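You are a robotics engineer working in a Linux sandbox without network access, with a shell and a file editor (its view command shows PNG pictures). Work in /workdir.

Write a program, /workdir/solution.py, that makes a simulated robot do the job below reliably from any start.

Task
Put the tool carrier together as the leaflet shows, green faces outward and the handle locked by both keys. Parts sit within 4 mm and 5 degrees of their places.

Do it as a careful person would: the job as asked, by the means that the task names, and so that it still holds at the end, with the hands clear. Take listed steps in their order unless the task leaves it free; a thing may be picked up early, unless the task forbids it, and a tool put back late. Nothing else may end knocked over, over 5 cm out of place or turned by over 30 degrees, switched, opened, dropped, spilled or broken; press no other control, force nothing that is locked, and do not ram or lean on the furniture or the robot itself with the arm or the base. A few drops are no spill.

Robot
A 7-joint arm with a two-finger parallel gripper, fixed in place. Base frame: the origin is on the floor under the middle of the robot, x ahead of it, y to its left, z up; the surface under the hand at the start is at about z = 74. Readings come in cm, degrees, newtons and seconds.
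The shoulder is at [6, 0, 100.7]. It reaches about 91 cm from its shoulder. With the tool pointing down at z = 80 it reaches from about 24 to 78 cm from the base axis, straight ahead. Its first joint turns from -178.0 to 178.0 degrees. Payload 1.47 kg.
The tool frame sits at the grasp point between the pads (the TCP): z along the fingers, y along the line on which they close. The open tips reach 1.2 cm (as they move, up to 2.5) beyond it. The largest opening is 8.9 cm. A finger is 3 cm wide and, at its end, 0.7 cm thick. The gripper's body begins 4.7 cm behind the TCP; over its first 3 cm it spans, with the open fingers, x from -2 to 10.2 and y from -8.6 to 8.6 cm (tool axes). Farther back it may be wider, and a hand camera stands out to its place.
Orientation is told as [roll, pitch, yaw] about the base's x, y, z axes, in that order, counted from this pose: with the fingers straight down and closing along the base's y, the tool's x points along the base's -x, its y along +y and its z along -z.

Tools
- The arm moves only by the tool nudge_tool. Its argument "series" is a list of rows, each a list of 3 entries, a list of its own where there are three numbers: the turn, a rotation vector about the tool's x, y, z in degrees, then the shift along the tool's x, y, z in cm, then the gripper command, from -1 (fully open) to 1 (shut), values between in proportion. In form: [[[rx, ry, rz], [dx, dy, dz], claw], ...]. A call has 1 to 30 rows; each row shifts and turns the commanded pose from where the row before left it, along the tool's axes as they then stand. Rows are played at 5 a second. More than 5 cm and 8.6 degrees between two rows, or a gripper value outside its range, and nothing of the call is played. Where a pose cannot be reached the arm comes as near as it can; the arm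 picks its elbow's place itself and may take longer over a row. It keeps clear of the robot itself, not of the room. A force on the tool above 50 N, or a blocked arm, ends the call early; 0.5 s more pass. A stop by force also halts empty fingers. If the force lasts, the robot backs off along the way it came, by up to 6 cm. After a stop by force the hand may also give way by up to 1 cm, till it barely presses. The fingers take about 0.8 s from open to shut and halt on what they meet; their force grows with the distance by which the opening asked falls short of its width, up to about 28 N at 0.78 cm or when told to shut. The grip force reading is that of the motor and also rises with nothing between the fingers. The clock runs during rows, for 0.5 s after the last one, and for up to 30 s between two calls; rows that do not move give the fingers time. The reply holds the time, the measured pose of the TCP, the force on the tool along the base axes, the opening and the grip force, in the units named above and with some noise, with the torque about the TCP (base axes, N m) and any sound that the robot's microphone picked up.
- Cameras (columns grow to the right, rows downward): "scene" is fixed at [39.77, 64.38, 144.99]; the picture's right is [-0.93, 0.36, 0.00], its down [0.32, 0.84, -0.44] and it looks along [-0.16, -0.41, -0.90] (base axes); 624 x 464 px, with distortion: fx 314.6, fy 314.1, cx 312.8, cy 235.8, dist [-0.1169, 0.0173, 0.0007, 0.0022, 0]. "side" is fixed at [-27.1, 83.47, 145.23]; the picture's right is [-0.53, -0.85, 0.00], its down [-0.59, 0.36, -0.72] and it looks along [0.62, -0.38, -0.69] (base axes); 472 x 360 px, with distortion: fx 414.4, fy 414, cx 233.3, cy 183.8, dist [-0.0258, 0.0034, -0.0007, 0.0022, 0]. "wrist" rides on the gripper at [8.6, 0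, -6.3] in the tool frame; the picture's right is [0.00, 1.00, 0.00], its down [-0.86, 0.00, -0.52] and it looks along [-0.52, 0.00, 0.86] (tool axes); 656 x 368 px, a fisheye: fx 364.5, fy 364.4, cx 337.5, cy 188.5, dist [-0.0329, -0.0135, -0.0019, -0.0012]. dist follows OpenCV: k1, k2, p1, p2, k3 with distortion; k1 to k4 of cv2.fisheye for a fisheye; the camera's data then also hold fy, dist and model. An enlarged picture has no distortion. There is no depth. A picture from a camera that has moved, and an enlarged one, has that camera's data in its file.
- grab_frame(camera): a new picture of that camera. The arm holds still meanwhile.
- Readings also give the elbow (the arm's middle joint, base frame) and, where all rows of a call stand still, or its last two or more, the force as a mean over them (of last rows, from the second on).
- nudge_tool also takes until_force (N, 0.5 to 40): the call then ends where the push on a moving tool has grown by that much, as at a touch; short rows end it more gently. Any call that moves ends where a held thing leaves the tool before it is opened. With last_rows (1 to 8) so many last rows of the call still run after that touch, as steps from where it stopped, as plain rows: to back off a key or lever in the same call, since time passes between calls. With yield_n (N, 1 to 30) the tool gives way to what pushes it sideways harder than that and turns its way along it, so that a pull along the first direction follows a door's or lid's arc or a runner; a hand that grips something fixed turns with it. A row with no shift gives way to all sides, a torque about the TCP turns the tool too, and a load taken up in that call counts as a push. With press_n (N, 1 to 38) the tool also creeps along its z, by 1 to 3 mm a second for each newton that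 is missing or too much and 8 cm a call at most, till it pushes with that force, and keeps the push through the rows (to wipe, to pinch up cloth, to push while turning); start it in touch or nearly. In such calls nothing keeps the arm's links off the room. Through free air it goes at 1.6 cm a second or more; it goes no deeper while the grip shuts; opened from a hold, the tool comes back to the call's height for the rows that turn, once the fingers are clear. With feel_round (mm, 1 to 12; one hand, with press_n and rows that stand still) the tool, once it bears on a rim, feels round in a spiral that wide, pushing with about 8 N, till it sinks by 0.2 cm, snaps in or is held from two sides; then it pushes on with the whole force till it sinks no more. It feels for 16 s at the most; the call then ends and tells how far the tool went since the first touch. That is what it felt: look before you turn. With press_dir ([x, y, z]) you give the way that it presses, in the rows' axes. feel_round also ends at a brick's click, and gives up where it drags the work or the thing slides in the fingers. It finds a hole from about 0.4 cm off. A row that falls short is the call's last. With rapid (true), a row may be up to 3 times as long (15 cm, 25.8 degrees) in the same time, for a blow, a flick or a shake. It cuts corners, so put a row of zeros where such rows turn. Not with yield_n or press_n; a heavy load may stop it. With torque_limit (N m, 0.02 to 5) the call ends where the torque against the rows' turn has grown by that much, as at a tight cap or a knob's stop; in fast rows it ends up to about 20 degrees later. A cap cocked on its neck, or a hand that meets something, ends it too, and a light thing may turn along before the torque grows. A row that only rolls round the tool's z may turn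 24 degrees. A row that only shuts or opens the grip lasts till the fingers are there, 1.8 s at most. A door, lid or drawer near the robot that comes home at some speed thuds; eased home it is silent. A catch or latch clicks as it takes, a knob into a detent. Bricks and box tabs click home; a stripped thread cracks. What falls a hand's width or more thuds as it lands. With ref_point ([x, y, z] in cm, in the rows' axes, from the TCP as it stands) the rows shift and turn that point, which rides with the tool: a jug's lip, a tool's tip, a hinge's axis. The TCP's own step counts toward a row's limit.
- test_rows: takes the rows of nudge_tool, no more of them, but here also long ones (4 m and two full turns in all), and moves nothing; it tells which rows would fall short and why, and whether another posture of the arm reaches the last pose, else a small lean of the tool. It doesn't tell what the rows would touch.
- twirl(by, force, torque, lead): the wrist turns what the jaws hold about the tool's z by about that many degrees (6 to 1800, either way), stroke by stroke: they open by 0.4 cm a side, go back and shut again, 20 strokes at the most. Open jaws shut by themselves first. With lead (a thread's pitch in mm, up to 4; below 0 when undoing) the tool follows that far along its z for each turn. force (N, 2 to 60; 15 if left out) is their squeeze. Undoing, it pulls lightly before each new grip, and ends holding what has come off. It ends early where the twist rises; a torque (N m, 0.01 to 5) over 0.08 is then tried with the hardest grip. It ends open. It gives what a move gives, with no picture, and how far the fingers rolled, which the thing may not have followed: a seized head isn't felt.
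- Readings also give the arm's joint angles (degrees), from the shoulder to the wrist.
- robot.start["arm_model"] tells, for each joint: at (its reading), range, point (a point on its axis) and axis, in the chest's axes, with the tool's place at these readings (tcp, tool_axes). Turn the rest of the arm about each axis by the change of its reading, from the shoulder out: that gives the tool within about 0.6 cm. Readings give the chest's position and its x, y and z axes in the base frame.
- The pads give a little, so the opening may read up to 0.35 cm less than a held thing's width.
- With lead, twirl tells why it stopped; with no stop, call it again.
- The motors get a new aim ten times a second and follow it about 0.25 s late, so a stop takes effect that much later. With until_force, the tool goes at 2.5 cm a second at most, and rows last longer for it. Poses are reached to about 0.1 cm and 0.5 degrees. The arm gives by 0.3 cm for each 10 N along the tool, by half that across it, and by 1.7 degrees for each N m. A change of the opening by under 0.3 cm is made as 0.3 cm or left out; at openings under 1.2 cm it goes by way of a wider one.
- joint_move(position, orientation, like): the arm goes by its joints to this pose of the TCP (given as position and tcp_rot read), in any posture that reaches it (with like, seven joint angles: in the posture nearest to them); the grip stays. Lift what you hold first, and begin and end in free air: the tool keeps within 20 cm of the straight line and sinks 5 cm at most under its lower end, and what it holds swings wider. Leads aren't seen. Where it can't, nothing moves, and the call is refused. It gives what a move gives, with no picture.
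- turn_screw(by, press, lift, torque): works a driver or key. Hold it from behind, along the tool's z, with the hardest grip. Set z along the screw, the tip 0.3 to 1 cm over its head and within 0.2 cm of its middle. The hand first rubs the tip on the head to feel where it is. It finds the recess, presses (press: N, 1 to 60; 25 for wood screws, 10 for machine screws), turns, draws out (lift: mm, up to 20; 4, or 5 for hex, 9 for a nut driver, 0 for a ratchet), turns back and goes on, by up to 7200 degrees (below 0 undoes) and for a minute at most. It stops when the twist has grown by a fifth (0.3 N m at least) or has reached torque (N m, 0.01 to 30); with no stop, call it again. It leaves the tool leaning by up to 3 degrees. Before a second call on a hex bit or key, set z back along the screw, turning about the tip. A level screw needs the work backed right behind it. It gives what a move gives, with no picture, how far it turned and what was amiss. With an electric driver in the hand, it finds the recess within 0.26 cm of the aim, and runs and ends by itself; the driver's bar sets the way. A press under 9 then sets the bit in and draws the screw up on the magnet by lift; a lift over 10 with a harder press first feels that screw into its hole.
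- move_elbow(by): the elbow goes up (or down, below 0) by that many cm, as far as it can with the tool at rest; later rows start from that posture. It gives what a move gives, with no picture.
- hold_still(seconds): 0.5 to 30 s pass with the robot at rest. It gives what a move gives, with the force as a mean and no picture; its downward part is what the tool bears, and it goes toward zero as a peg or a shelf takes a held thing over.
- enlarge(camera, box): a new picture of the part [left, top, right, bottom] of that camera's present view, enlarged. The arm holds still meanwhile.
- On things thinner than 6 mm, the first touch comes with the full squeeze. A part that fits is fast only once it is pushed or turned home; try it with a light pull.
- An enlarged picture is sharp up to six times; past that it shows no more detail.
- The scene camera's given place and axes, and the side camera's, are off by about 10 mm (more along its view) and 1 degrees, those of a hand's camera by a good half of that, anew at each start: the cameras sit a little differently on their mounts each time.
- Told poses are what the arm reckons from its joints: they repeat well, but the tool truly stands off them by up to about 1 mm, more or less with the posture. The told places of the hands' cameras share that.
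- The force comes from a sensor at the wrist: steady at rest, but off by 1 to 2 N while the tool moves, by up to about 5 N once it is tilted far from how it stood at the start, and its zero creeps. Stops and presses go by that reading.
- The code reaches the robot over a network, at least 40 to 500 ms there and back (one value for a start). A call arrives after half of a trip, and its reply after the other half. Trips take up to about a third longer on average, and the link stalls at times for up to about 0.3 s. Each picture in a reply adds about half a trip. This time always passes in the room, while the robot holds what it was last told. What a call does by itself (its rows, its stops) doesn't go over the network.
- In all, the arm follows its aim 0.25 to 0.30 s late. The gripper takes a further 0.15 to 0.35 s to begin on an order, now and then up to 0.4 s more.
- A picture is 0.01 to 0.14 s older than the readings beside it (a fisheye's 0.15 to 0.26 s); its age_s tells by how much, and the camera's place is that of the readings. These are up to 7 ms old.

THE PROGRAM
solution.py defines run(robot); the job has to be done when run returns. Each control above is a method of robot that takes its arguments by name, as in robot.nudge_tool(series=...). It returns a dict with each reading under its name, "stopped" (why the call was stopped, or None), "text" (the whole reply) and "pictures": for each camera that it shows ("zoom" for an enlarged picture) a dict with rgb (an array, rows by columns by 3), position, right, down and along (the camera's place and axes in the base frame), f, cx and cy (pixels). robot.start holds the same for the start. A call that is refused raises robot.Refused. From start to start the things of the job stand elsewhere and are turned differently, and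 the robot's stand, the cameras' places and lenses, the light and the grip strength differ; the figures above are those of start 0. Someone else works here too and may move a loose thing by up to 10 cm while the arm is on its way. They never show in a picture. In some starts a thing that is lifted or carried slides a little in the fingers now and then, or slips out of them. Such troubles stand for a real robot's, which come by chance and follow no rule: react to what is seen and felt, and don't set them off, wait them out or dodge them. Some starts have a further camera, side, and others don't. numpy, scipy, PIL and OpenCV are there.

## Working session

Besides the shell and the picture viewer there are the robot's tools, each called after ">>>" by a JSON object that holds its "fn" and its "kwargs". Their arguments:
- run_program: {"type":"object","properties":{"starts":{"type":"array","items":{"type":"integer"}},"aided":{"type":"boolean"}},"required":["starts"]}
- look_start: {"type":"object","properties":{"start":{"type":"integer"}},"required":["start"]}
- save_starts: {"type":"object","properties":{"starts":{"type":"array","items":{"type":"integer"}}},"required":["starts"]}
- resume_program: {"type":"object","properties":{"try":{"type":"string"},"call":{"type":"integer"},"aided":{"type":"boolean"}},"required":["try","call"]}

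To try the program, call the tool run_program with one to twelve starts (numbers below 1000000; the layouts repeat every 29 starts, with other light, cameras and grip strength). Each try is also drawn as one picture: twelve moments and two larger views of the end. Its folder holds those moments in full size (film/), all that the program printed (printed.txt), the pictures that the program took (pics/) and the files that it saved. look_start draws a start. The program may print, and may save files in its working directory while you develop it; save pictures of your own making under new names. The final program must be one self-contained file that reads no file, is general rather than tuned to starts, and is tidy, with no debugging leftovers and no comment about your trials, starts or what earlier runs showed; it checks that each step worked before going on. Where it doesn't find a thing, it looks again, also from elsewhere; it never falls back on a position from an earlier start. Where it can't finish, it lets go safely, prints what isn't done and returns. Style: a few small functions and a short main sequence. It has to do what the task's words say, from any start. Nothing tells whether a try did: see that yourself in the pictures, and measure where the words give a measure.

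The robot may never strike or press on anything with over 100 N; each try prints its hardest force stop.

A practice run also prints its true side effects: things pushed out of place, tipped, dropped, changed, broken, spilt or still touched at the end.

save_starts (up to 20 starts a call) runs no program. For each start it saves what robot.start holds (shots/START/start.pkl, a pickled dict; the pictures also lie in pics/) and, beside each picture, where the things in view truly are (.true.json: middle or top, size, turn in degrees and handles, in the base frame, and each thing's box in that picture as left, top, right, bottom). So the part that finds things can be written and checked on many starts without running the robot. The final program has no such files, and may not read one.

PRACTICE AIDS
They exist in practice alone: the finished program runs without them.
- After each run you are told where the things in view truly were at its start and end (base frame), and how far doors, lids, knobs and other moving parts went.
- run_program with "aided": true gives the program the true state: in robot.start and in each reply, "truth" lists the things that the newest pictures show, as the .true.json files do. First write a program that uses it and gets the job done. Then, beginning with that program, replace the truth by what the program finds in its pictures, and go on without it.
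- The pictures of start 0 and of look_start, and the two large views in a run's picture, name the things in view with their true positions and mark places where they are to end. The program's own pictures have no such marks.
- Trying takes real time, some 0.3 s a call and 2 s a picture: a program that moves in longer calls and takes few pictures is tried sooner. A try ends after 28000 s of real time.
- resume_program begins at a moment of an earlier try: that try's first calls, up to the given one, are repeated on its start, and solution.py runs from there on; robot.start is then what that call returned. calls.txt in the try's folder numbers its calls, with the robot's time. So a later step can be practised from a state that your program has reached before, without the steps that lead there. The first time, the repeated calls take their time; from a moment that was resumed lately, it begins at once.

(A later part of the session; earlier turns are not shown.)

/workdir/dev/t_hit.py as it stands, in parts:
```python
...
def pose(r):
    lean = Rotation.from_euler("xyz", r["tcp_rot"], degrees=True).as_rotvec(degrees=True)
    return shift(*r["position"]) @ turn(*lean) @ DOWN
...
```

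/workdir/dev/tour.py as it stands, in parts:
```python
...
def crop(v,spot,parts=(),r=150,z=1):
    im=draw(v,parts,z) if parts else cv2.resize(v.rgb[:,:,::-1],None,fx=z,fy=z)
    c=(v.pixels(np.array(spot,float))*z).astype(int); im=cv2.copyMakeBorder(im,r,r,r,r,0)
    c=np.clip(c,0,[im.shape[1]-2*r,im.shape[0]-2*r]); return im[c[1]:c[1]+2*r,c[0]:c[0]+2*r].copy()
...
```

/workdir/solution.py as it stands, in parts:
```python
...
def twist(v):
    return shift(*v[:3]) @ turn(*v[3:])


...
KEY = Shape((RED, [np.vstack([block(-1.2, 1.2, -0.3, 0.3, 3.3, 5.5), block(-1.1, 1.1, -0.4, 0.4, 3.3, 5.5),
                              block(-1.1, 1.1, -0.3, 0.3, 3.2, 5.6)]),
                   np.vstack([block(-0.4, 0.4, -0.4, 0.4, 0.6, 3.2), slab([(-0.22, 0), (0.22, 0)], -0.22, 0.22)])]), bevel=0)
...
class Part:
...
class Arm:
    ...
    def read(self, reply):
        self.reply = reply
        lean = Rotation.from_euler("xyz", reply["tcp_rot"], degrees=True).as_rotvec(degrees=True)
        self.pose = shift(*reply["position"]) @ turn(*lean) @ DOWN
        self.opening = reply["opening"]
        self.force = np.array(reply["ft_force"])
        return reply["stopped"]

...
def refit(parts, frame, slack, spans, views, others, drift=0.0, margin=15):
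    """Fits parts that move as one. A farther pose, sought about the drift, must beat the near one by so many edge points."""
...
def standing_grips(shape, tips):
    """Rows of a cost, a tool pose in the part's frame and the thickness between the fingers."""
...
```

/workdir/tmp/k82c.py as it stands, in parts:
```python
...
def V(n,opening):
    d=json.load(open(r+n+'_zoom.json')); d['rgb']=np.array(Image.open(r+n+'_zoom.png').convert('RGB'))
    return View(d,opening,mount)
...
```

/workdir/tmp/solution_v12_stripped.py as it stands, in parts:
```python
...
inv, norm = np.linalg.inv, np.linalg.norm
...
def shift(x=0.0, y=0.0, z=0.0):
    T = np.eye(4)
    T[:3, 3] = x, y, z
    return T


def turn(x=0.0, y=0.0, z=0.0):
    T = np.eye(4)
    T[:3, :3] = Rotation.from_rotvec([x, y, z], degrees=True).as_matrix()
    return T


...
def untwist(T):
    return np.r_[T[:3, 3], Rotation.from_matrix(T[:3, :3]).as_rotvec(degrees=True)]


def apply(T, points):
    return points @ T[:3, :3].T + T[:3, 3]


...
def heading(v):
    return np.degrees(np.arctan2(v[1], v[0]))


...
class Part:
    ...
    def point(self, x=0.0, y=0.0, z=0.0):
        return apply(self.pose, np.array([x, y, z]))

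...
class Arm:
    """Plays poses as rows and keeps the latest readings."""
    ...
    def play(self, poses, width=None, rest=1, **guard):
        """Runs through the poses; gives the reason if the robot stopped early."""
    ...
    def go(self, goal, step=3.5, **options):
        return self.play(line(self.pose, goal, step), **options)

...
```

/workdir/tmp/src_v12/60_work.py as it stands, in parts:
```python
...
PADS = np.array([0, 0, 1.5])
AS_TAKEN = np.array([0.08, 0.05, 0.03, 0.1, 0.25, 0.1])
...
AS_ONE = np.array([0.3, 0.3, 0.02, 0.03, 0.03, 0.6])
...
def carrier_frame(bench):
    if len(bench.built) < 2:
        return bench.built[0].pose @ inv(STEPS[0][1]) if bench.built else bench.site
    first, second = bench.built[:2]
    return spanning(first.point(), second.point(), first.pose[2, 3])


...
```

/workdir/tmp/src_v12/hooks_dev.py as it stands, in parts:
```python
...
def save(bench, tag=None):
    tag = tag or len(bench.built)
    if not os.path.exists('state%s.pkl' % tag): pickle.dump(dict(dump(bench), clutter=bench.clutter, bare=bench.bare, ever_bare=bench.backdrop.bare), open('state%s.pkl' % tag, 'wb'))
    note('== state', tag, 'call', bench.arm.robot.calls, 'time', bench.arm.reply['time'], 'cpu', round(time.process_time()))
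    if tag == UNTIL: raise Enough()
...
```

View /workdir/tmp/k82c.png

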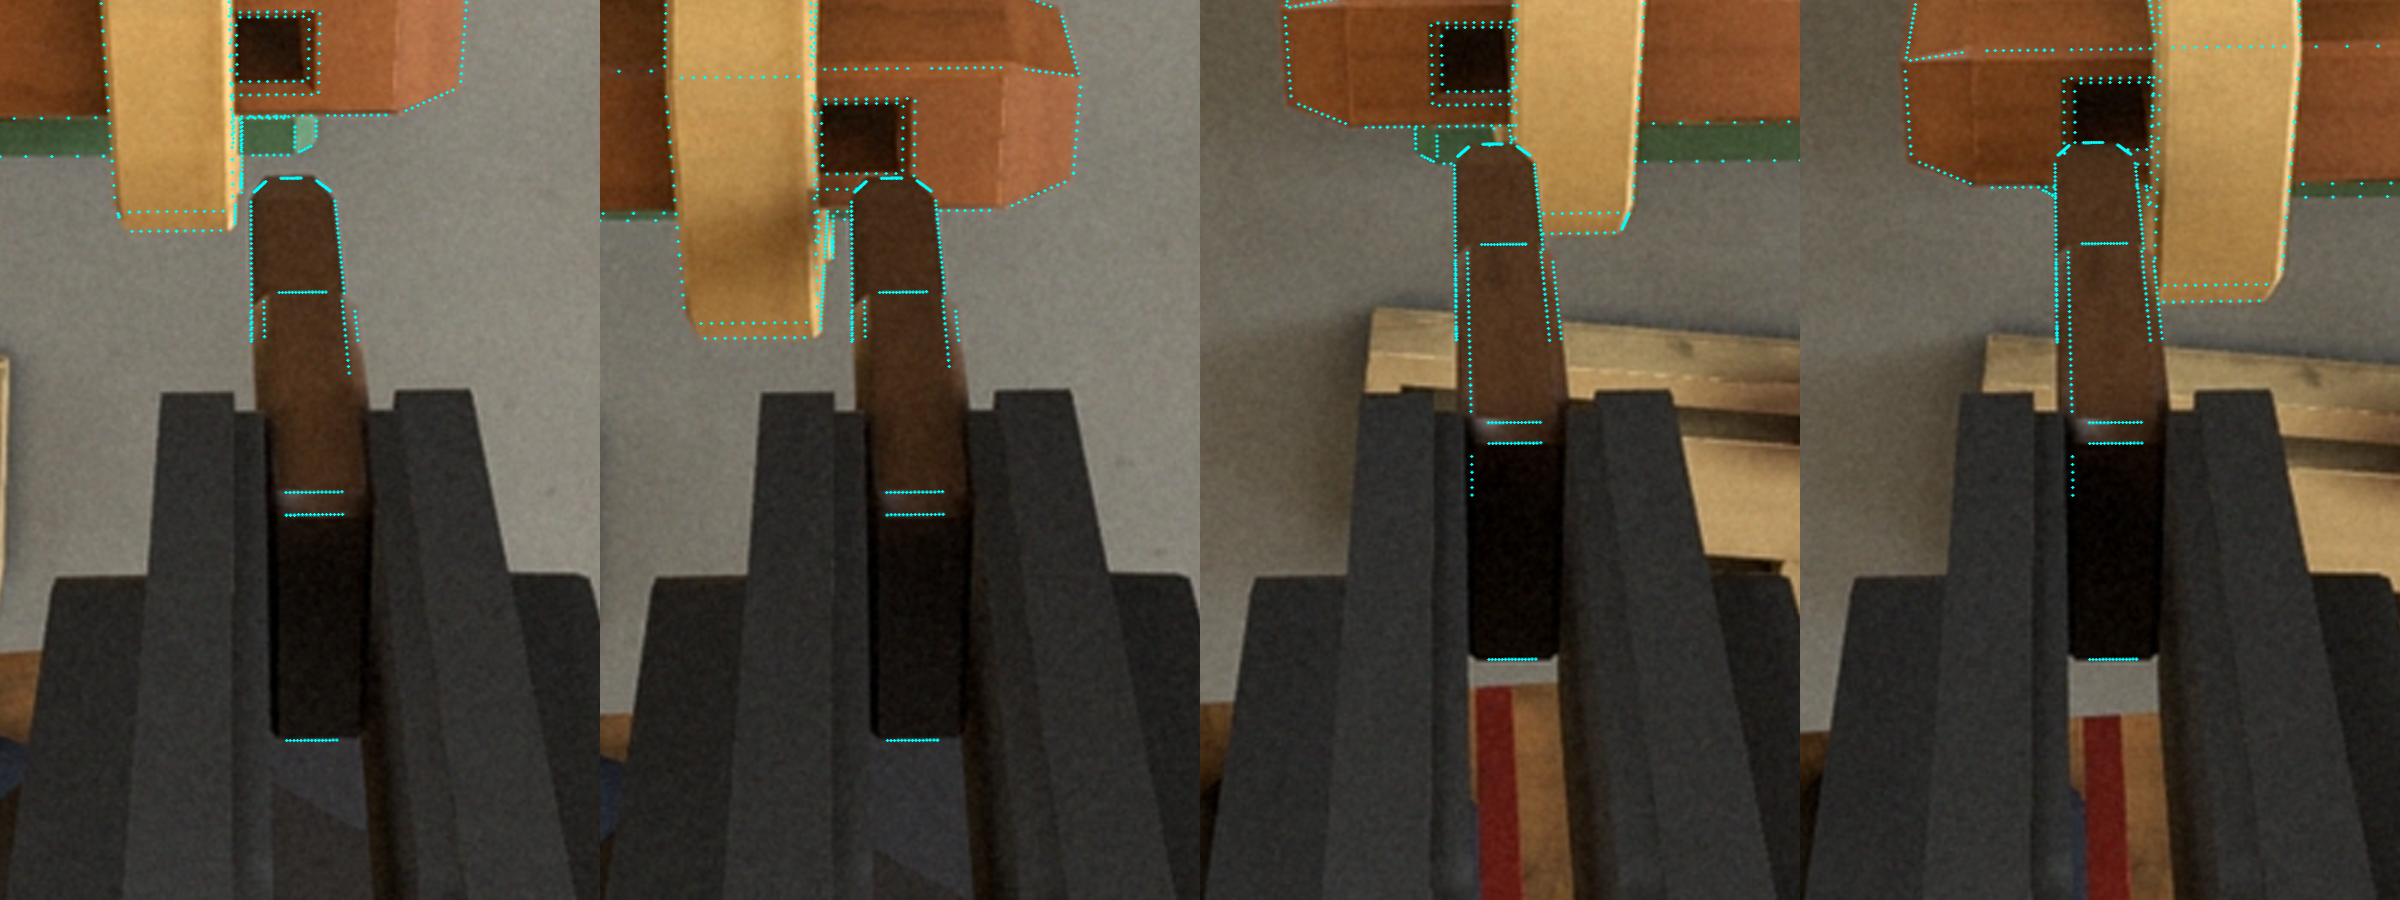

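```bash
cd /workdir && grep -n "^class Arm" -A105 solution.py; sed -n 993,1008p solution.py
```

```text
324:class Arm:
325-    """Plays poses as rows and keeps the latest readings."""
326-
327-    def __init__(self, robot):
328-        self.robot = robot
329-        self.width = FULL_OPEN
330-        self.read(robot.start)
331-        self.aim = self.pose
332-
333-    def read(self, reply):
334-        self.reply = reply
335-        lean = Rotation.from_euler("xyz", reply["tcp_rot"], degrees=True).as_rotvec(degrees=True)
336-        self.pose = shift(*reply["position"]) @ turn(*lean) @ DOWN
337-        self.opening = reply["opening"]
338-        self.force = np.array(reply["ft_force"])
339-        return reply["stopped"]
340-
341-    def play(self, poses, width=None, rest=1, **guard):
342-        """Runs through the poses; gives the reason if the robot stopped early."""
343-        self.width = self.width if width is None else width
344-        claw = float(np.clip(1 - 2 * self.width / FULL_OPEN, -1, 1))
345-        poses = [self.aim] + list(poses)
346-        steps = [untwist(inv(a) @ b) for a, b in zip(poses, poses[1:])] + [np.zeros(6)] * rest
347-        rows = [[v[3:].tolist(), v[:3].tolist(), claw] for v in steps]
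348-        for k in range(0, len(rows), 30):
349-            stopped = self.read(self.robot.nudge_tool(series=rows[k:k + 30], **guard))
350-            if stopped or "out of reach" in self.reply["text"]:
351-                break
352-        # The motors leave out the very smallest steps; asking for these again would only make them hunt.
353-        way, spin = untwist(inv(self.pose) @ poses[-1]).reshape(2, 3)
354-        self.aim = self.pose @ shift(*unit(way) * min(norm(way) / 2, 0.04)) @ turn(*unit(spin) * min(norm(spin), 0.28))
355-        return stopped
356-
357-    def go(self, goal, step=3.5, **options):
358-        return self.play(line(self.pose, goal, step), **options)
359-
360-    def jaws(self, width):
361-        self.play([], width)
362-
363-    def drift(self):
364-        """How far the upper arm has twisted; it does so by itself, above all with the hand near the shoulder."""
365-        return abs(self.reply["joint angles"][2])
366-
367-    def straighten(self):
368-        """Brings the arm by its joints into its plain posture. The hand must be well clear of things."""
369-        bearing, _, _, roll = polar(self.pose)[:4]
370-        for pose in (self.pose, unpolar([bearing, 50, 120, np.clip(roll, -150, 150), 0, 0])):
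371-            angles = Rotation.from_matrix((pose @ DOWN)[:3, :3]).as_euler("xyz", degrees=True)
372-            with suppress(self.robot.Refused):
373-                self.read(self.robot.joint_move(position=pose[:3, 3].tolist(), orientation=angles.tolist(),
374-                                                like=[bearing, 20, 0, 90, 0, 70, -roll]))
375-                break
376-        self.aim = self.pose
377-
378-    def picture(self, width):
379-        """The middle of the wrist camera's view, this many pixels wide and free of distortion."""
380-        box = [337 - width // 2, 0, 337 + width // 2, 368]
381-        return self.robot.enlarge(camera="wrist", box=box)["pictures"]["zoom"]
382-
383-
384-# ---------------------------------------------------------------- seeing
385-
386-ON_TABLE = np.array([1, 1, 0.02, 0.05, 0.05, 5.0])
387-HALF_VIEW = 29.0
388-CELL = 0.4
389-GRID = np.stack(np.meshgrid(np.arange(288) * CELL - 20, np.arange(400) * CELL - 60, indexing="ij"), -1)
390-LEVELS = np.arange(0, 11, CELL)
391-ORIGIN = np.r_[GRID[0, 0], TABLE]
392-
393-# What is not of the kit: the first views, with the parts left out, and the cells that have been seen bare.
394-Backdrop = namedtuple("Backdrop", "views bare")
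395-
396-
397-def ramp(x, low, high):
398-    return np.clip((x - low) / (high - low), 0, 1)
399-
400-
401-def sample(image, pixels):
402-    """The image's values at the pixels; 0 outside of it."""
403-    flat = pixels.reshape(-1, 2).astype(np.float32)
404-    grid = np.resize(flat, (len(flat) // 1024 + 1, 1024, 2))
405-    values = cv2.remap(image, grid, None, cv2.INTER_LINEAR).reshape(-1, *image.shape[2:])
406-    return values[:len(flat)].reshape(*pixels.shape[:-1], *image.shape[2:])
407-
408-
409-class View:
410-    """A wrist picture with the camera's pose."""
411-
412-    def __init__(self, picture, opening, mount):
413-        self.rgb, self.focus = picture["rgb"], picture["f"]
414-        self.centre = np.array([picture["cx"], picture["cy"]])
415-        axes = Rotation.from_matrix(np.stack([picture[k] for k in ("right", "down", "along")], 1))
416-        self.told = shift(*picture["position"]) @ turn(*axes.as_rotvec(degrees=True))
417-        self.tool = self.told @ inv(CAMERA)
418-        self.opening = opening
419-        rays = (np.indices(self.rgb.shape[:2])[::-1].transpose(1, 2, 0) - self.centre) / self.focus
420-        self.framed = abs(unit(rays)[..., 1] * np.arctan(norm(rays, axis=2))) < np.radians(HALF_VIEW)
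421-        self.smooth = cv2.GaussianBlur(np.sqrt(self.rgb.astype(np.float32)), (0, 0), 0.7)
422-        self.set_mount(mount)
423-        self.colours = (255 * self.colour_maps()).astype(np.uint8)
424-
425-    def set_mount(self, mount):
426-        self.pose = self.told @ mount
427-        self.clear = self.framed.astype(np.float32)
428-        self.blank(gripper(round(self.opening, 1)).pieces[:8], self.tool, 0.1)
429-
         HOLDER: (2.4, 0.25, [-0.8, -0.5, -1.2], [10, 5, 15, 20]),
         BAR: (1.8, 0.25, [-2.7], [40, 45, 30, 20, 10, 0]),
         KEY: (0.8, 4.5, [0], [0, 8, -8])}
# For a part that lies anyhow: the axis to grip across, the axis to choose a spot along, and these spots.
HOLDS = {END: [(1, 0, [0])], KEY: [(0, 2, [4.4]), (1, 2, [4.4]), (2, 0, [0])],
         **{shape: [(1, 0, spots), (2, 0, spots)] for shape, spots in (
             (SLAT, [0, 3, -3, 5, -5]), (SIDE, [0, 2, -2, 5, -5]), (DIVIDER, [2.9, -2.9]), (HOLDER, [0, 1.2, -1.2]),
             (BAR, [0, 3, -3, 6, -6]))}}
# How much higher a standing part may be gripped where something lies next to it.
RAISED = {SIDE: [0, 1.4], DIVIDER: [0, 0.9]}
PRONG = 0.93
# How far the bar is from its place when it sets out, and when it balances in the first end.
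SLIDE, BALANCE = 23.6, 9.3

# A way to take a part: the tool's pose in the part's frame, how the fingers come down, and how the place is turned.
Grip = namedtuple("Grip", "cost pose thickness opening lean flip")
```

```bash
cd /workdir && cp tmp/solution_v12_stripped.py solution.py && cat >> solution.py <<'EOF'


def run(robot):
    np.set_printoptions(precision=2, suppress=True, linewidth=170)
    arm = Arm(robot); arm.width = 0
    top = arm.pose
    def show(tag):
        f = arm.force
        rep = robot.enlarge(camera="wrist", box=[337 - 190, 0, 337 + 190, 368])
        keys = [t for t in rep.get("truth", []) if "key" in t["name"] or "bar" in t["name"]]
        print(tag, "hand", untwist(inv(top) @ arm.pose), "force", f, "open", arm.opening)
        for t in keys:
            if norm(np.array(t["centre"][:2]) - top[:2, 3]) < 12: print("    ", t["name"], np.array(t["centre"]), "in tool", apply(inv(arm.pose), np.array(t["centre"])), "tilt", t["tilt"], "yaw", t["yaw"], t["foot_top_z"])
    print(top)
    show("start")
    goal = shift(z=-3.46) @ top
    for sway in (0.12, 0.22, 0.35, None):
        print(arm.go(goal, 0.15, until_force=3)); show("lower")
        if arm.pose[2, 3] - goal[2, 3] < 0.3 or sway is None: break
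        R = turn(z=heading(top[:, 1]) - 90)[:3, :3]
        moves = [R @ [sway * np.sin(6 * np.pi * t), sway * np.sin(4 * np.pi * t), -0.35 * t] for t in np.arange(1, 25) / 24]
        print(arm.play([shift(*m) @ arm.pose for m in moves], until_force=9)); show("wriggle")
EOF
```

```text
(no output)
```

>>> {"fn": "resume_program", "kwargs": {"try": "063_start82", "call": 398, "aided": true}}

```text
start 82: the program ran to its end; ended at 959 s after 15 calls; force stops 0; side effects: tt key1 is still touched; picture: runs/065_start82/film.png
truly, at the start (base frame, cm): carrier end middle [25.2, 59.3, 81.5], turned -54.0 degrees; carrier end middle [47.6, 37.7, 81.5], turned -130.0 degrees; floor slat middle [35.6, 30.2, 74.7], turned 42.0 degrees; floor slat middle [34.5, 49.5, 74.7], turned -21.0 degrees; floor slat middle [48.6, 22.2, 74.7], turned 52.0 degrees; carrier side middle [19.4, 67.0, 77.2], turned 51.0 degrees; carrier divider middle [13.3, 41.5, 76.4], turned 34.0 degrees; handle key middle [18.3, 34.3, 77.3], turned 34.0 degrees; carrier side middle [13.2, 68.7, 77.2], turned -143.0 degrees; carrier divider middle [17.3, 44.3, 76.4], turned 34.0 degrees; handle key middle [22.3, 37.0, 77.3], turned 34.0 degrees; bit holder middle [25.6, 30.5, 74.8], turned 68.0 degrees; handle bar middle [11.9, 80.7, 75.1], turned 58.0 degrees; walnut rail middle [53.9, 12.1, 74.9], turned 44.0 degrees; walnut rail middle [59.6, 6.5, 74.9], turned 46.0 degrees; soccer ball middle [67.7, 43.8, 84.2], turned -63.0 degrees
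truly, at the end (base frame, cm): carrier end middle [28.0, 55.8, 81.5], turned -49.0 degrees; carrier end middle [39.2, 42.8, 81.5], turned 131.0 degrees; floor slat middle [35.8, 51.3, 75.9], turned -49.0 degrees; floor slat middle [31.3, 47.3, 75.9], turned 131.0 degrees; floor slat middle [33.6, 49.3, 75.9], turned -49.0 degrees; carrier side middle [29.6, 45.9, 77.2], turned -49.0 degrees; carrier divider middle [31.3, 51.9, 78.5], turned 131.0 degrees; handle key middle [40.4, 41.3, 87.5], turned -49.0 degrees; carrier side middle [37.5, 52.8, 77.2], turned 131.0 degrees; carrier divider middle [35.7, 46.7, 78.5], turned -49.0 degrees; handle key middle [26.4, 57.0, 90.6], turned -49.0 degrees; bit holder middle [33.5, 49.3, 80.0], turned 131.0 degrees; handle bar middle [33.6, 49.3, 86.8], turned 131.0 degrees; slotted stand middle [16.7, 40.9, 74.9], turned -56.0 degrees; carrier leaflet middle [50.8, 73.7, 87.3], turned -51.0 degrees; soccer ball middle [67.7, 43.8, 84.2], turned -63.0 degrees
[ 1.17 10.47  8.66] tilt 0 yaw 131.0 [85.7, 87.9]
stopped in row 4: the force on the tool changed by as much as was asked; the commanded pose now lies on the row's line, as far along as the tool got
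lower hand [-0.    0.01  0.01 -0.   -0.    0.  ] force [-0.8  0.1 -0.2] open 0.8
     handle key [26.4 56.9 90.6] in tool [ 0.13 -0.    4.98] tilt 10 yaw -49.0 [87.7, 93.6]
     handle bar [33.6 49.3 86.8] in tool [ 1.18 10.47  8.65] tilt 0 yaw 131.0 [85.6, 87.9]
None
wriggle hand [-0.   -0.1   0.02  0.1  -0.1   0.  ] force [-0.9 -0.9  4.6] open 0.8
     handle key [26.3 57.  90.6] in tool [ 0.13 -0.03  4.98] tilt 10 yaw -49.0 [87.7, 93.6]
     handle bar [33.5 49.3 86.8] in tool [ 1.12 10.52  8.63] tilt 0 yaw 131.0 [85.6, 87.9]
stopped in row 4: the force on the tool changed by as much as was asked; the commanded pose now lies on the row's line, as far along as the tool got
lower hand [-0.04 -0.08  0.01 -0.   -0.    0.  ] force [-0.3 -0.1  0.6] open 0.8
     handle key [26.3 56.9 90.6] in tool [0.1  0.02 5.  ] tilt 10 yaw -49.0 [87.7, 93.6]
     handle bar [33.5 49.3 86.7] in tool [ 1.16 10.48  8.76] tilt 0 yaw 131.0 [85.6, 87.9]
None
wriggle hand [ 0.07 -0.06 -0.01  0.18 -0.   -0.1 ] force [-1.5  0.1  4.8] open 0.8
     handle key [26.4 57.  90.6] in tool [0.13 0.01 5.  ] tilt 10 yaw -49.0 [87.7, 93.6]
     handle bar [33.5 49.3 86.8] in tool [ 1.02 10.5   8.65] tilt 0 yaw 131.0 [85.6, 87.9]
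stopped in row 4: the force on the tool changed by as much as was asked; the commanded pose now lies on the row's line, as far along as the tool got
lower hand [ 0.07 -0.1  -0.01 -0.   -0.    0.  ] force [-0.7 -0.1  0.8] open 0.8
     handle key [26.4 57.  90.6] in tool [0.12 0.03 5.  ] tilt 10 yaw -49.0 [87.7, 93.6]
     handle bar [33.5 49.3 86.8] in tool [ 1.03 10.5   8.68] tilt 0 yaw 131.0 [85.6, 87.9]
None
wriggle hand [ 0.11 -0.07  0.01  0.48 -0.   -0.1 ] force [-1.4  1.3  4. ] open 0.8
     handle key [26.4 57.  90.6] in tool [0.09 0.04 4.97] tilt 11 yaw -49.0 [87.6, 93.6]
     handle bar [33.6 49.3 86.8] in tool [ 1.05 10.62  8.55] tilt 1 yaw 131.0 [85.6, 87.9]
stopped in row 4: the force on the tool changed by as much as was asked; the commanded pose now lies on the row's line, as far along as the tool got
lower hand [ 0.1  -0.06  0.    0.58  0.1  -0.1 ] force [-0.5  0.4  0.2] open 0.8
     handle key [26.4 57.  90.6] in tool [0.08 0.04 4.98] tilt 11 yaw -49.0 [87.7, 93.6]
     handle bar [33.6 49.3 86.8] in tool [ 1.04 10.62  8.55] tilt 0 yaw 131.0 [85.6, 87.9]
```

```bash
cd /workdir && cp tmp/solution_v12_stripped.py solution.py; head -12 runs/065_start82/printed.txt; ls runs/065_start82/pics; python3 - <<'EOF'
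from PIL import Image
import glob
fs=['runs/063_start82/pics/422_zoom.png','runs/063_start82/pics/443_zoom.png','runs/063_start82/pics/446_zoom.png']+sorted(glob.glob('runs/065_start82/pics/*zoom.png'))[-8:][:1]+sorted(glob.glob('runs/065_start82/pics/*zoom.png'))[-1:]
print(fs)
W=Image.new('RGB',(400*len(fs),900))
for i,f in enumerate(fs): W.paste(Image.open(f).convert('RGB').crop((283,260,416,560)).resize((400,900),Image.BICUBIC).point(lambda v:int(255*(v/255)**0.7)),(400*i,0))
W.save('tmp/k82d.png')
EOF
```

```text
[[ 0.74  0.66 -0.12 26.92]
 [ 0.65 -0.75 -0.11 57.35]
 [-0.16 -0.   -0.99 95.55]
 [ 0.    0.    0.    1.  ]]
start hand [ 0. -0.  0. -0. -0.  0.] force [-0.7  0.2 -1. ] open 0.8
     handle key [26.4 56.9 90.7] in tool [0.11 0.01 4.9 ] tilt 10 yaw -49.0 [87.7, 93.6]
     handle bar [33.6 49.3 86.8] in tool [ 1.17 10.47  8.66] tilt 0 yaw 131.0 [85.7, 87.9]
stopped in row 4: the force on the tool changed by as much as was asked; the commanded pose now lies on the row's line, as far along as the tool got
lower hand [-0.    0.01  0.01 -0.   -0.    0.  ] force [-0.8  0.1 -0.2] open 0.8
     handle key [26.4 56.9 90.6] in tool [ 0.13 -0.    4.98] tilt 10 yaw -49.0 [87.7, 93.6]
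     handle bar [33.6 49.3 86.8] in tool [ 1.18 10.47  8.65] tilt 0 yaw 131.0 [85.6, 87.9]
None
451_zoom.json
451_zoom.png
453_zoom.json
453_zoom.png
455_zoom.json
455_zoom.png
457_zoom.json
457_zoom.png
459_zoom.json
459_zoom.png
461_zoom.json
461_zoom.png
463_zoom.json
463_zoom.png
465_zoom.json
465_zoom.png
['runs/063_start82/pics/422_zoom.png', 'runs/063_start82/pics/443_zoom.png', 'runs/063_start82/pics/446_zoom.png', 'runs/065_start82/pics/451_zoom.png', 'runs/065_start82/pics/465_zoom.png']
```

View /workdir/tmp/k82d.png

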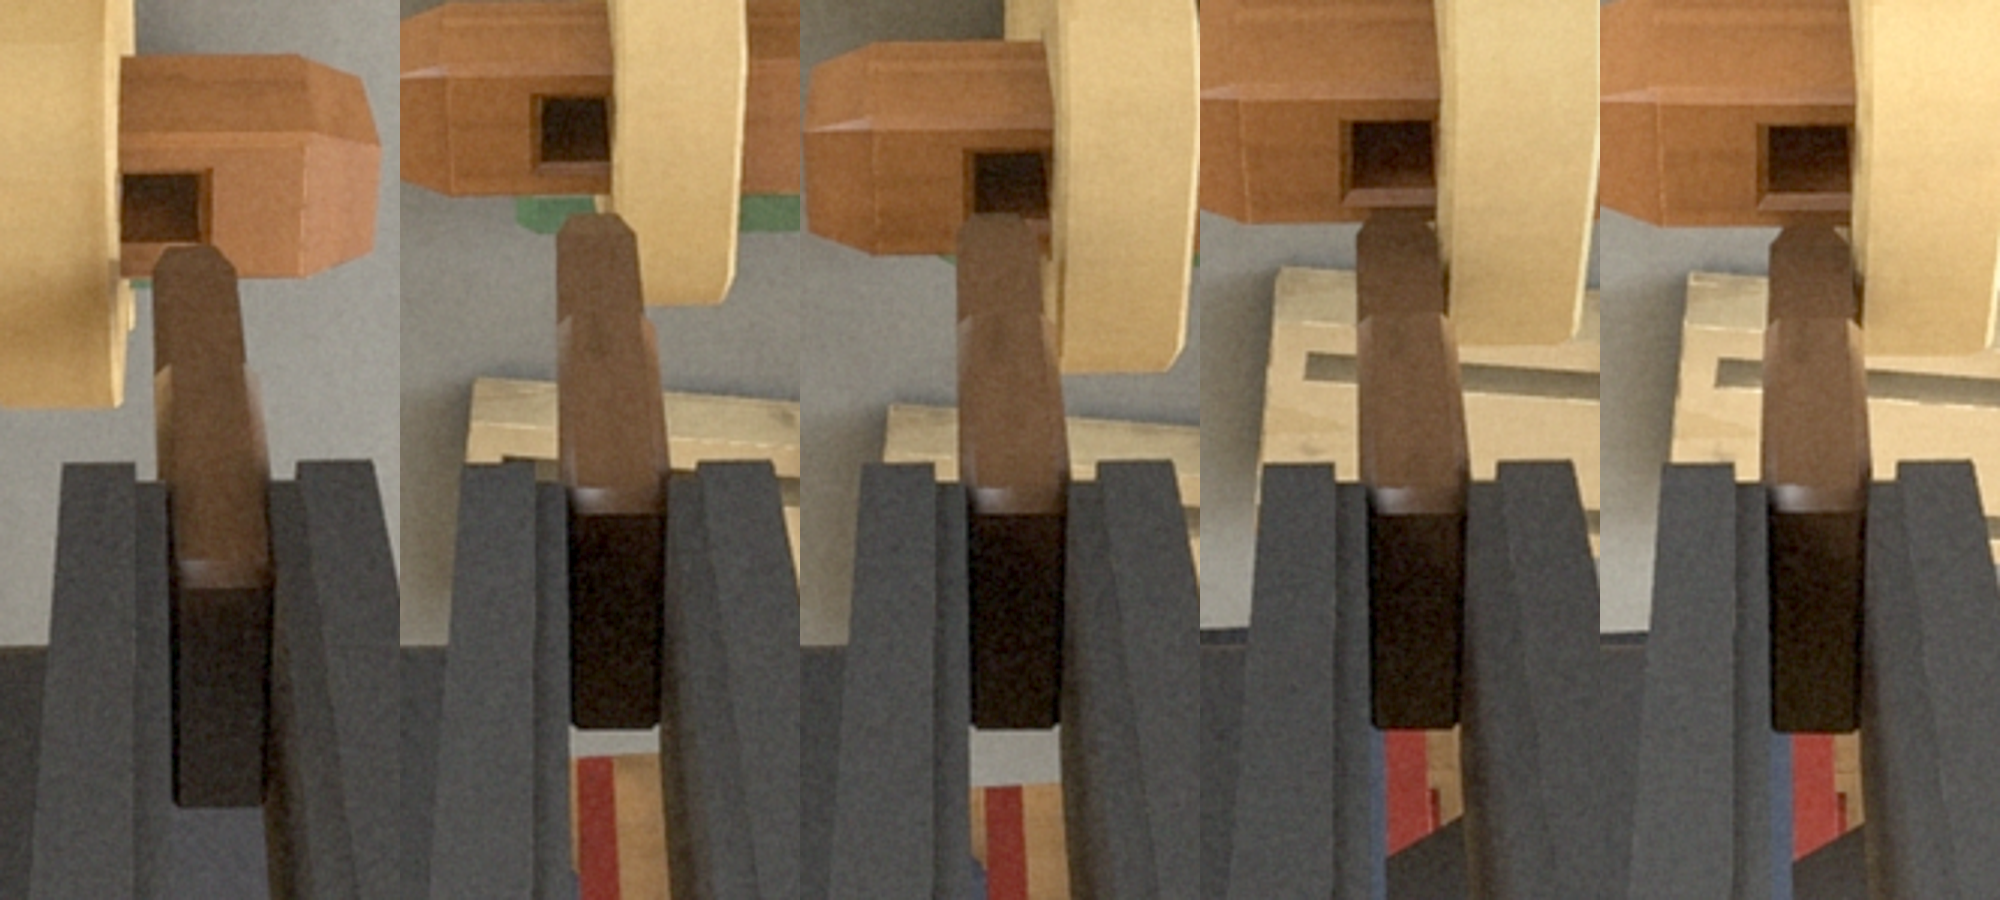

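```bash
cd /workdir && cat > tmp/k82e.py <<'EOF'
exec(open('/workdir/tmp/k82c.py').read().split("out=[]")[0])
rng=np.random.default_rng(0)
g=[T for c,T,w in standing_grips(KEY,None)][0]
def old(key,pads,v,parts,m): refit([key],pads,AS_TAKEN,[0,0,.6,0,8,0],[v],parts,-.4,m)
def new(key,pads,v,parts,m):
    refit([key],pads,AS_TAKEN,[0,0,.6,0,0,0],[v],parts,-.4,m)
    refit([key],pads,AS_TAKEN,[0,0,.6,0,8,0],[v],parts,-.4,15)
for n in ('422','443','446'):
    v=V(n,0.8); pads=shift(*apply(v.tool,PADS))@turn(z=heading(v.tool[:,1])-90); nominal=v.tool@inv(g)
    k=Part('key',KEY,nominal); refit(built,carrier_frame(b),AS_ONE,[.8,.8,0,0,0,2.5],[v],built+[k])
    res={old:[],new:[]}
    for t in range(60):
        d=twist(rng.normal(size=6)*[.1,0,.06,0,.4,0])
        for f in res:
            key=Part('key',KEY,pads@d@inv(pads)@nominal); f(key,pads,v,built+[key],15)
            res[f].append(untwist(inv(nominal)@key.pose)[[0,2,4]])
    for f in res:
        R=np.array(res[f]); bad=abs(R[:,0]+.07)>.3
        print(n,f.__name__,'bad',bad.sum(),'mean',R[~bad].mean(0),'sd',R[~bad].std(0),R[bad][:4].round(2).tolist())
EOF
time python3 tmp/k82e.py; grep -n "^def measure" -A27 src/60_work.py; grep -n "class Trace" -A50 solution.py
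```

```text
422 old bad 0 mean [-0.11 -0.03  0.09] sd [0.04 0.06 0.63] []
422 new bad 1 mean [-0.12 -0.03  0.03] sd [0.05 0.06 0.32] [[0.27, -0.72, -0.31]]
443 old bad 0 mean [-0.05 -0.83  0.42] sd [0.03 0.06 0.38] []
443 new bad 0 mean [-0.05 -0.82  0.1 ] sd [0.03 0.05 0.34] []
446 old bad 2 mean [-0.09 -0.79  0.4 ] sd [0.03 0.06 0.32] [[-0.52, -0.04, 2.26], [-0.43, -0.23, 4.47]]
446 new bad 1 mean [-0.09 -0.78  0.06] sd [0.03 0.05 0.31] [[-0.49, -0.09, 0.75]]
227:def measure(bench, margin=15):
228-    """Measures how the held part sits in the fingers, and where the carrier stands as seen from here.
229-
230-    A slat or the bar shows too few edges to follow a slide in the fingers. Gives how well the view bears the part out.
231-    """
232-    part, views = bench.held, [bench.view()]
233-    part.pose = bench.arm.pose @ bench.as_taken
234-    before, ref = bench.as_taken, bench.built[0].pose if bench.built else np.eye(4)  # dev
235-    pads = shift(*apply(bench.arm.pose, PADS)) @ turn(z=heading(bench.arm.pose[:, 1]) - 90)
236-    slack = AS_TAKEN * [1, 1, 1, 1, 1 if upright(bench.taken_from) else 8, 1]
237-    if part.shape in (SLAT, BAR):
238-        settle([([part], pads, slack)], views, bench.parts)
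239-    else:
240-        slide = 1.5 if part.shape in LOPSIDED else 0.6
241-        refit([part], pads, slack, [0.5 * (part.shape is not KEY), 0, slide, 0, 8, 0], views, bench.parts, 0.2 - slide, margin)
242-    if bench.built:
243-        dragged = 3.0 if part.shape is BAR else 0.8
244-        refit(bench.built, carrier_frame(bench), AS_ONE, [dragged, 0.8, 0, 0, 0, 2.5], views, bench.parts)
245-    bench.in_hand = inv(bench.arm.pose) @ part.pose
246-    note("  measure", likeness(part, views, bench.parts), untwist(inv(pads) @ part.pose @ inv(bench.arm.pose @ before) @ pads), "carrier", untwist(inv(bench.site) @ bench.built[0].pose @ inv(ref) @ bench.site) if bench.built else "")
247-    snapshot(bench, "measure")
248-    if borne_out(bench.built, views, bench.parts) < 0.35:
249-        raise Trouble("the carrier is not where it was")
250-    return likeness(part, views, bench.parts)
251-
252-
253-def bring(bench, pose, step=3.5, **guard):
254-    """Moves the held part to a pose."""
470:class Trace:
471-    """The edges that a part should show in a view, and the contrast found across them."""
472-
473-    def __init__(self, part, view, others, reach):
474-        index = np.arange(0, len(part.shape.edges), int(np.clip(norm(part.middle() - view.pose[:3, 3]) / 9, 1, 4)))
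475-        rows = part.shape.edges[index]
476-        sight = unit(apply(inv(part.pose), view.pose[:3, 3]) - rows[:, 0])
477-        facing = np.einsum("nkj,nj->nk", rows[:, 2:], sight)
478-        rim = facing.prod(1) < 0
479-        flatness = abs((rows[:, 2] * rows[:, 3]).sum(1))
480-        keep = (facing.max(1) > 0) & (rim | (flatness < 0.75)) & (norm(np.cross(rows[:, 1], sight), axis=1) > 0.25)
481-        keep[keep] = view.unhidden(apply(part.pose, rows[keep, 0]), [part] + [p for p in others if p is not part])
482-        rows, sight, self.rim, sharp = rows[keep], sight[keep], rim[keep], flatness[keep] < 0.5
483-        self.index, self.count = index[keep], len(rows)
484-        if not self.count:
485-            return
486-        out = unit(np.cross(rows[:, 1], sight))
487-        out *= np.sign((out * (rows[:, 2] + rows[:, 3])).sum(1, keepdims=True) + 1e-9)
488-        cut = abs(np.einsum("nkj,nj->nk", rows[:, 2:], out)).min(1) * part.shape.bevel * self.rim * sharp
489-        points = rows[:, 0] - cut[:, None] * out
490-        self.pixels = view.pixels(apply(part.pose, points))
491-        way = unit(view.pixels(apply(part.pose, points + 0.01 * rows[:, 1])) - self.pixels)
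492-        self.across = across = way[:, ::-1] * [1, -1]
493-        self.view, self.points = view, apply(part.pose, points)
494-        seen = apply(inv(view.pose), self.points)
495-        self.scale = view.focus / seen[:, 2]
496-        pull = np.c_[across, -(across * seen[:, :2]).sum(1) / seen[:, 2]] * self.scale[:, None]
497-        self.pull = pull @ view.pose[:3, :3].T
498-        self.reach = np.maximum(reach * self.scale, 2.5)
499-        self.offsets = np.arange(-np.ceil(self.reach.max()) - 2, np.ceil(self.reach.max()) + 2.1)
500-        strip = self.pixels[:, None] + across[:, None] * self.offsets[:, None]
501-        slope = np.gradient(sum(sample(view.smooth, strip + k * way[:, None]) for k in (-2, 0, 2)) / 3, axis=1)
502-        self.contrast = norm(slope - 0.55 * slope.mean(2, keepdims=True), axis=2)
503-        self.contrast *= abs(strip - 327.5).max(2) < 324
504-
505-    def slopes(self, frame):
506-        """How many pixels each edge point moves as the part shifts and turns in this frame."""
507-        pull = self.pull @ frame[:3, :3]
508-        return np.c_[pull, np.radians(np.cross(apply(inv(frame), self.points), pull))]
509-
510-    def support(self, frame, moves):
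511-        """For each small move of the part, how much contrast its edges would lie on."""
512-        wide = ndimage.maximum_filter1d(self.contrast, 1 + 2 * int(np.median(self.reach) / 12 + 0.5), axis=1)
513-        index = np.clip(np.rint(self.slopes(frame) @ moves.T - self.offsets[0]), 0, len(self.offsets) - 1).astype(int)
514-        return (0.5 + 0.5 * self.rim) @ np.take_along_axis(ramp(wide, 0.05, 0.4), index, 1)
515-
516-    def nearest(self):
517-        """Distance in pixels to the likeliest edge in the picture, and its weight."""
518-        before, here, after = self.contrast[:, :-2], self.contrast[:, 1:-1], self.contrast[:, 2:]
519-        far = abs(self.offsets[1:-1]) / self.reach[:, None]
520-        score = np.minimum(here, 0.8) * np.exp(-1.4 * far ** 2) * ((here >= before) & (here > after) & (far <= 1))
real	0m26.551s
user	0m26.978s
sys	0m0.472s
```

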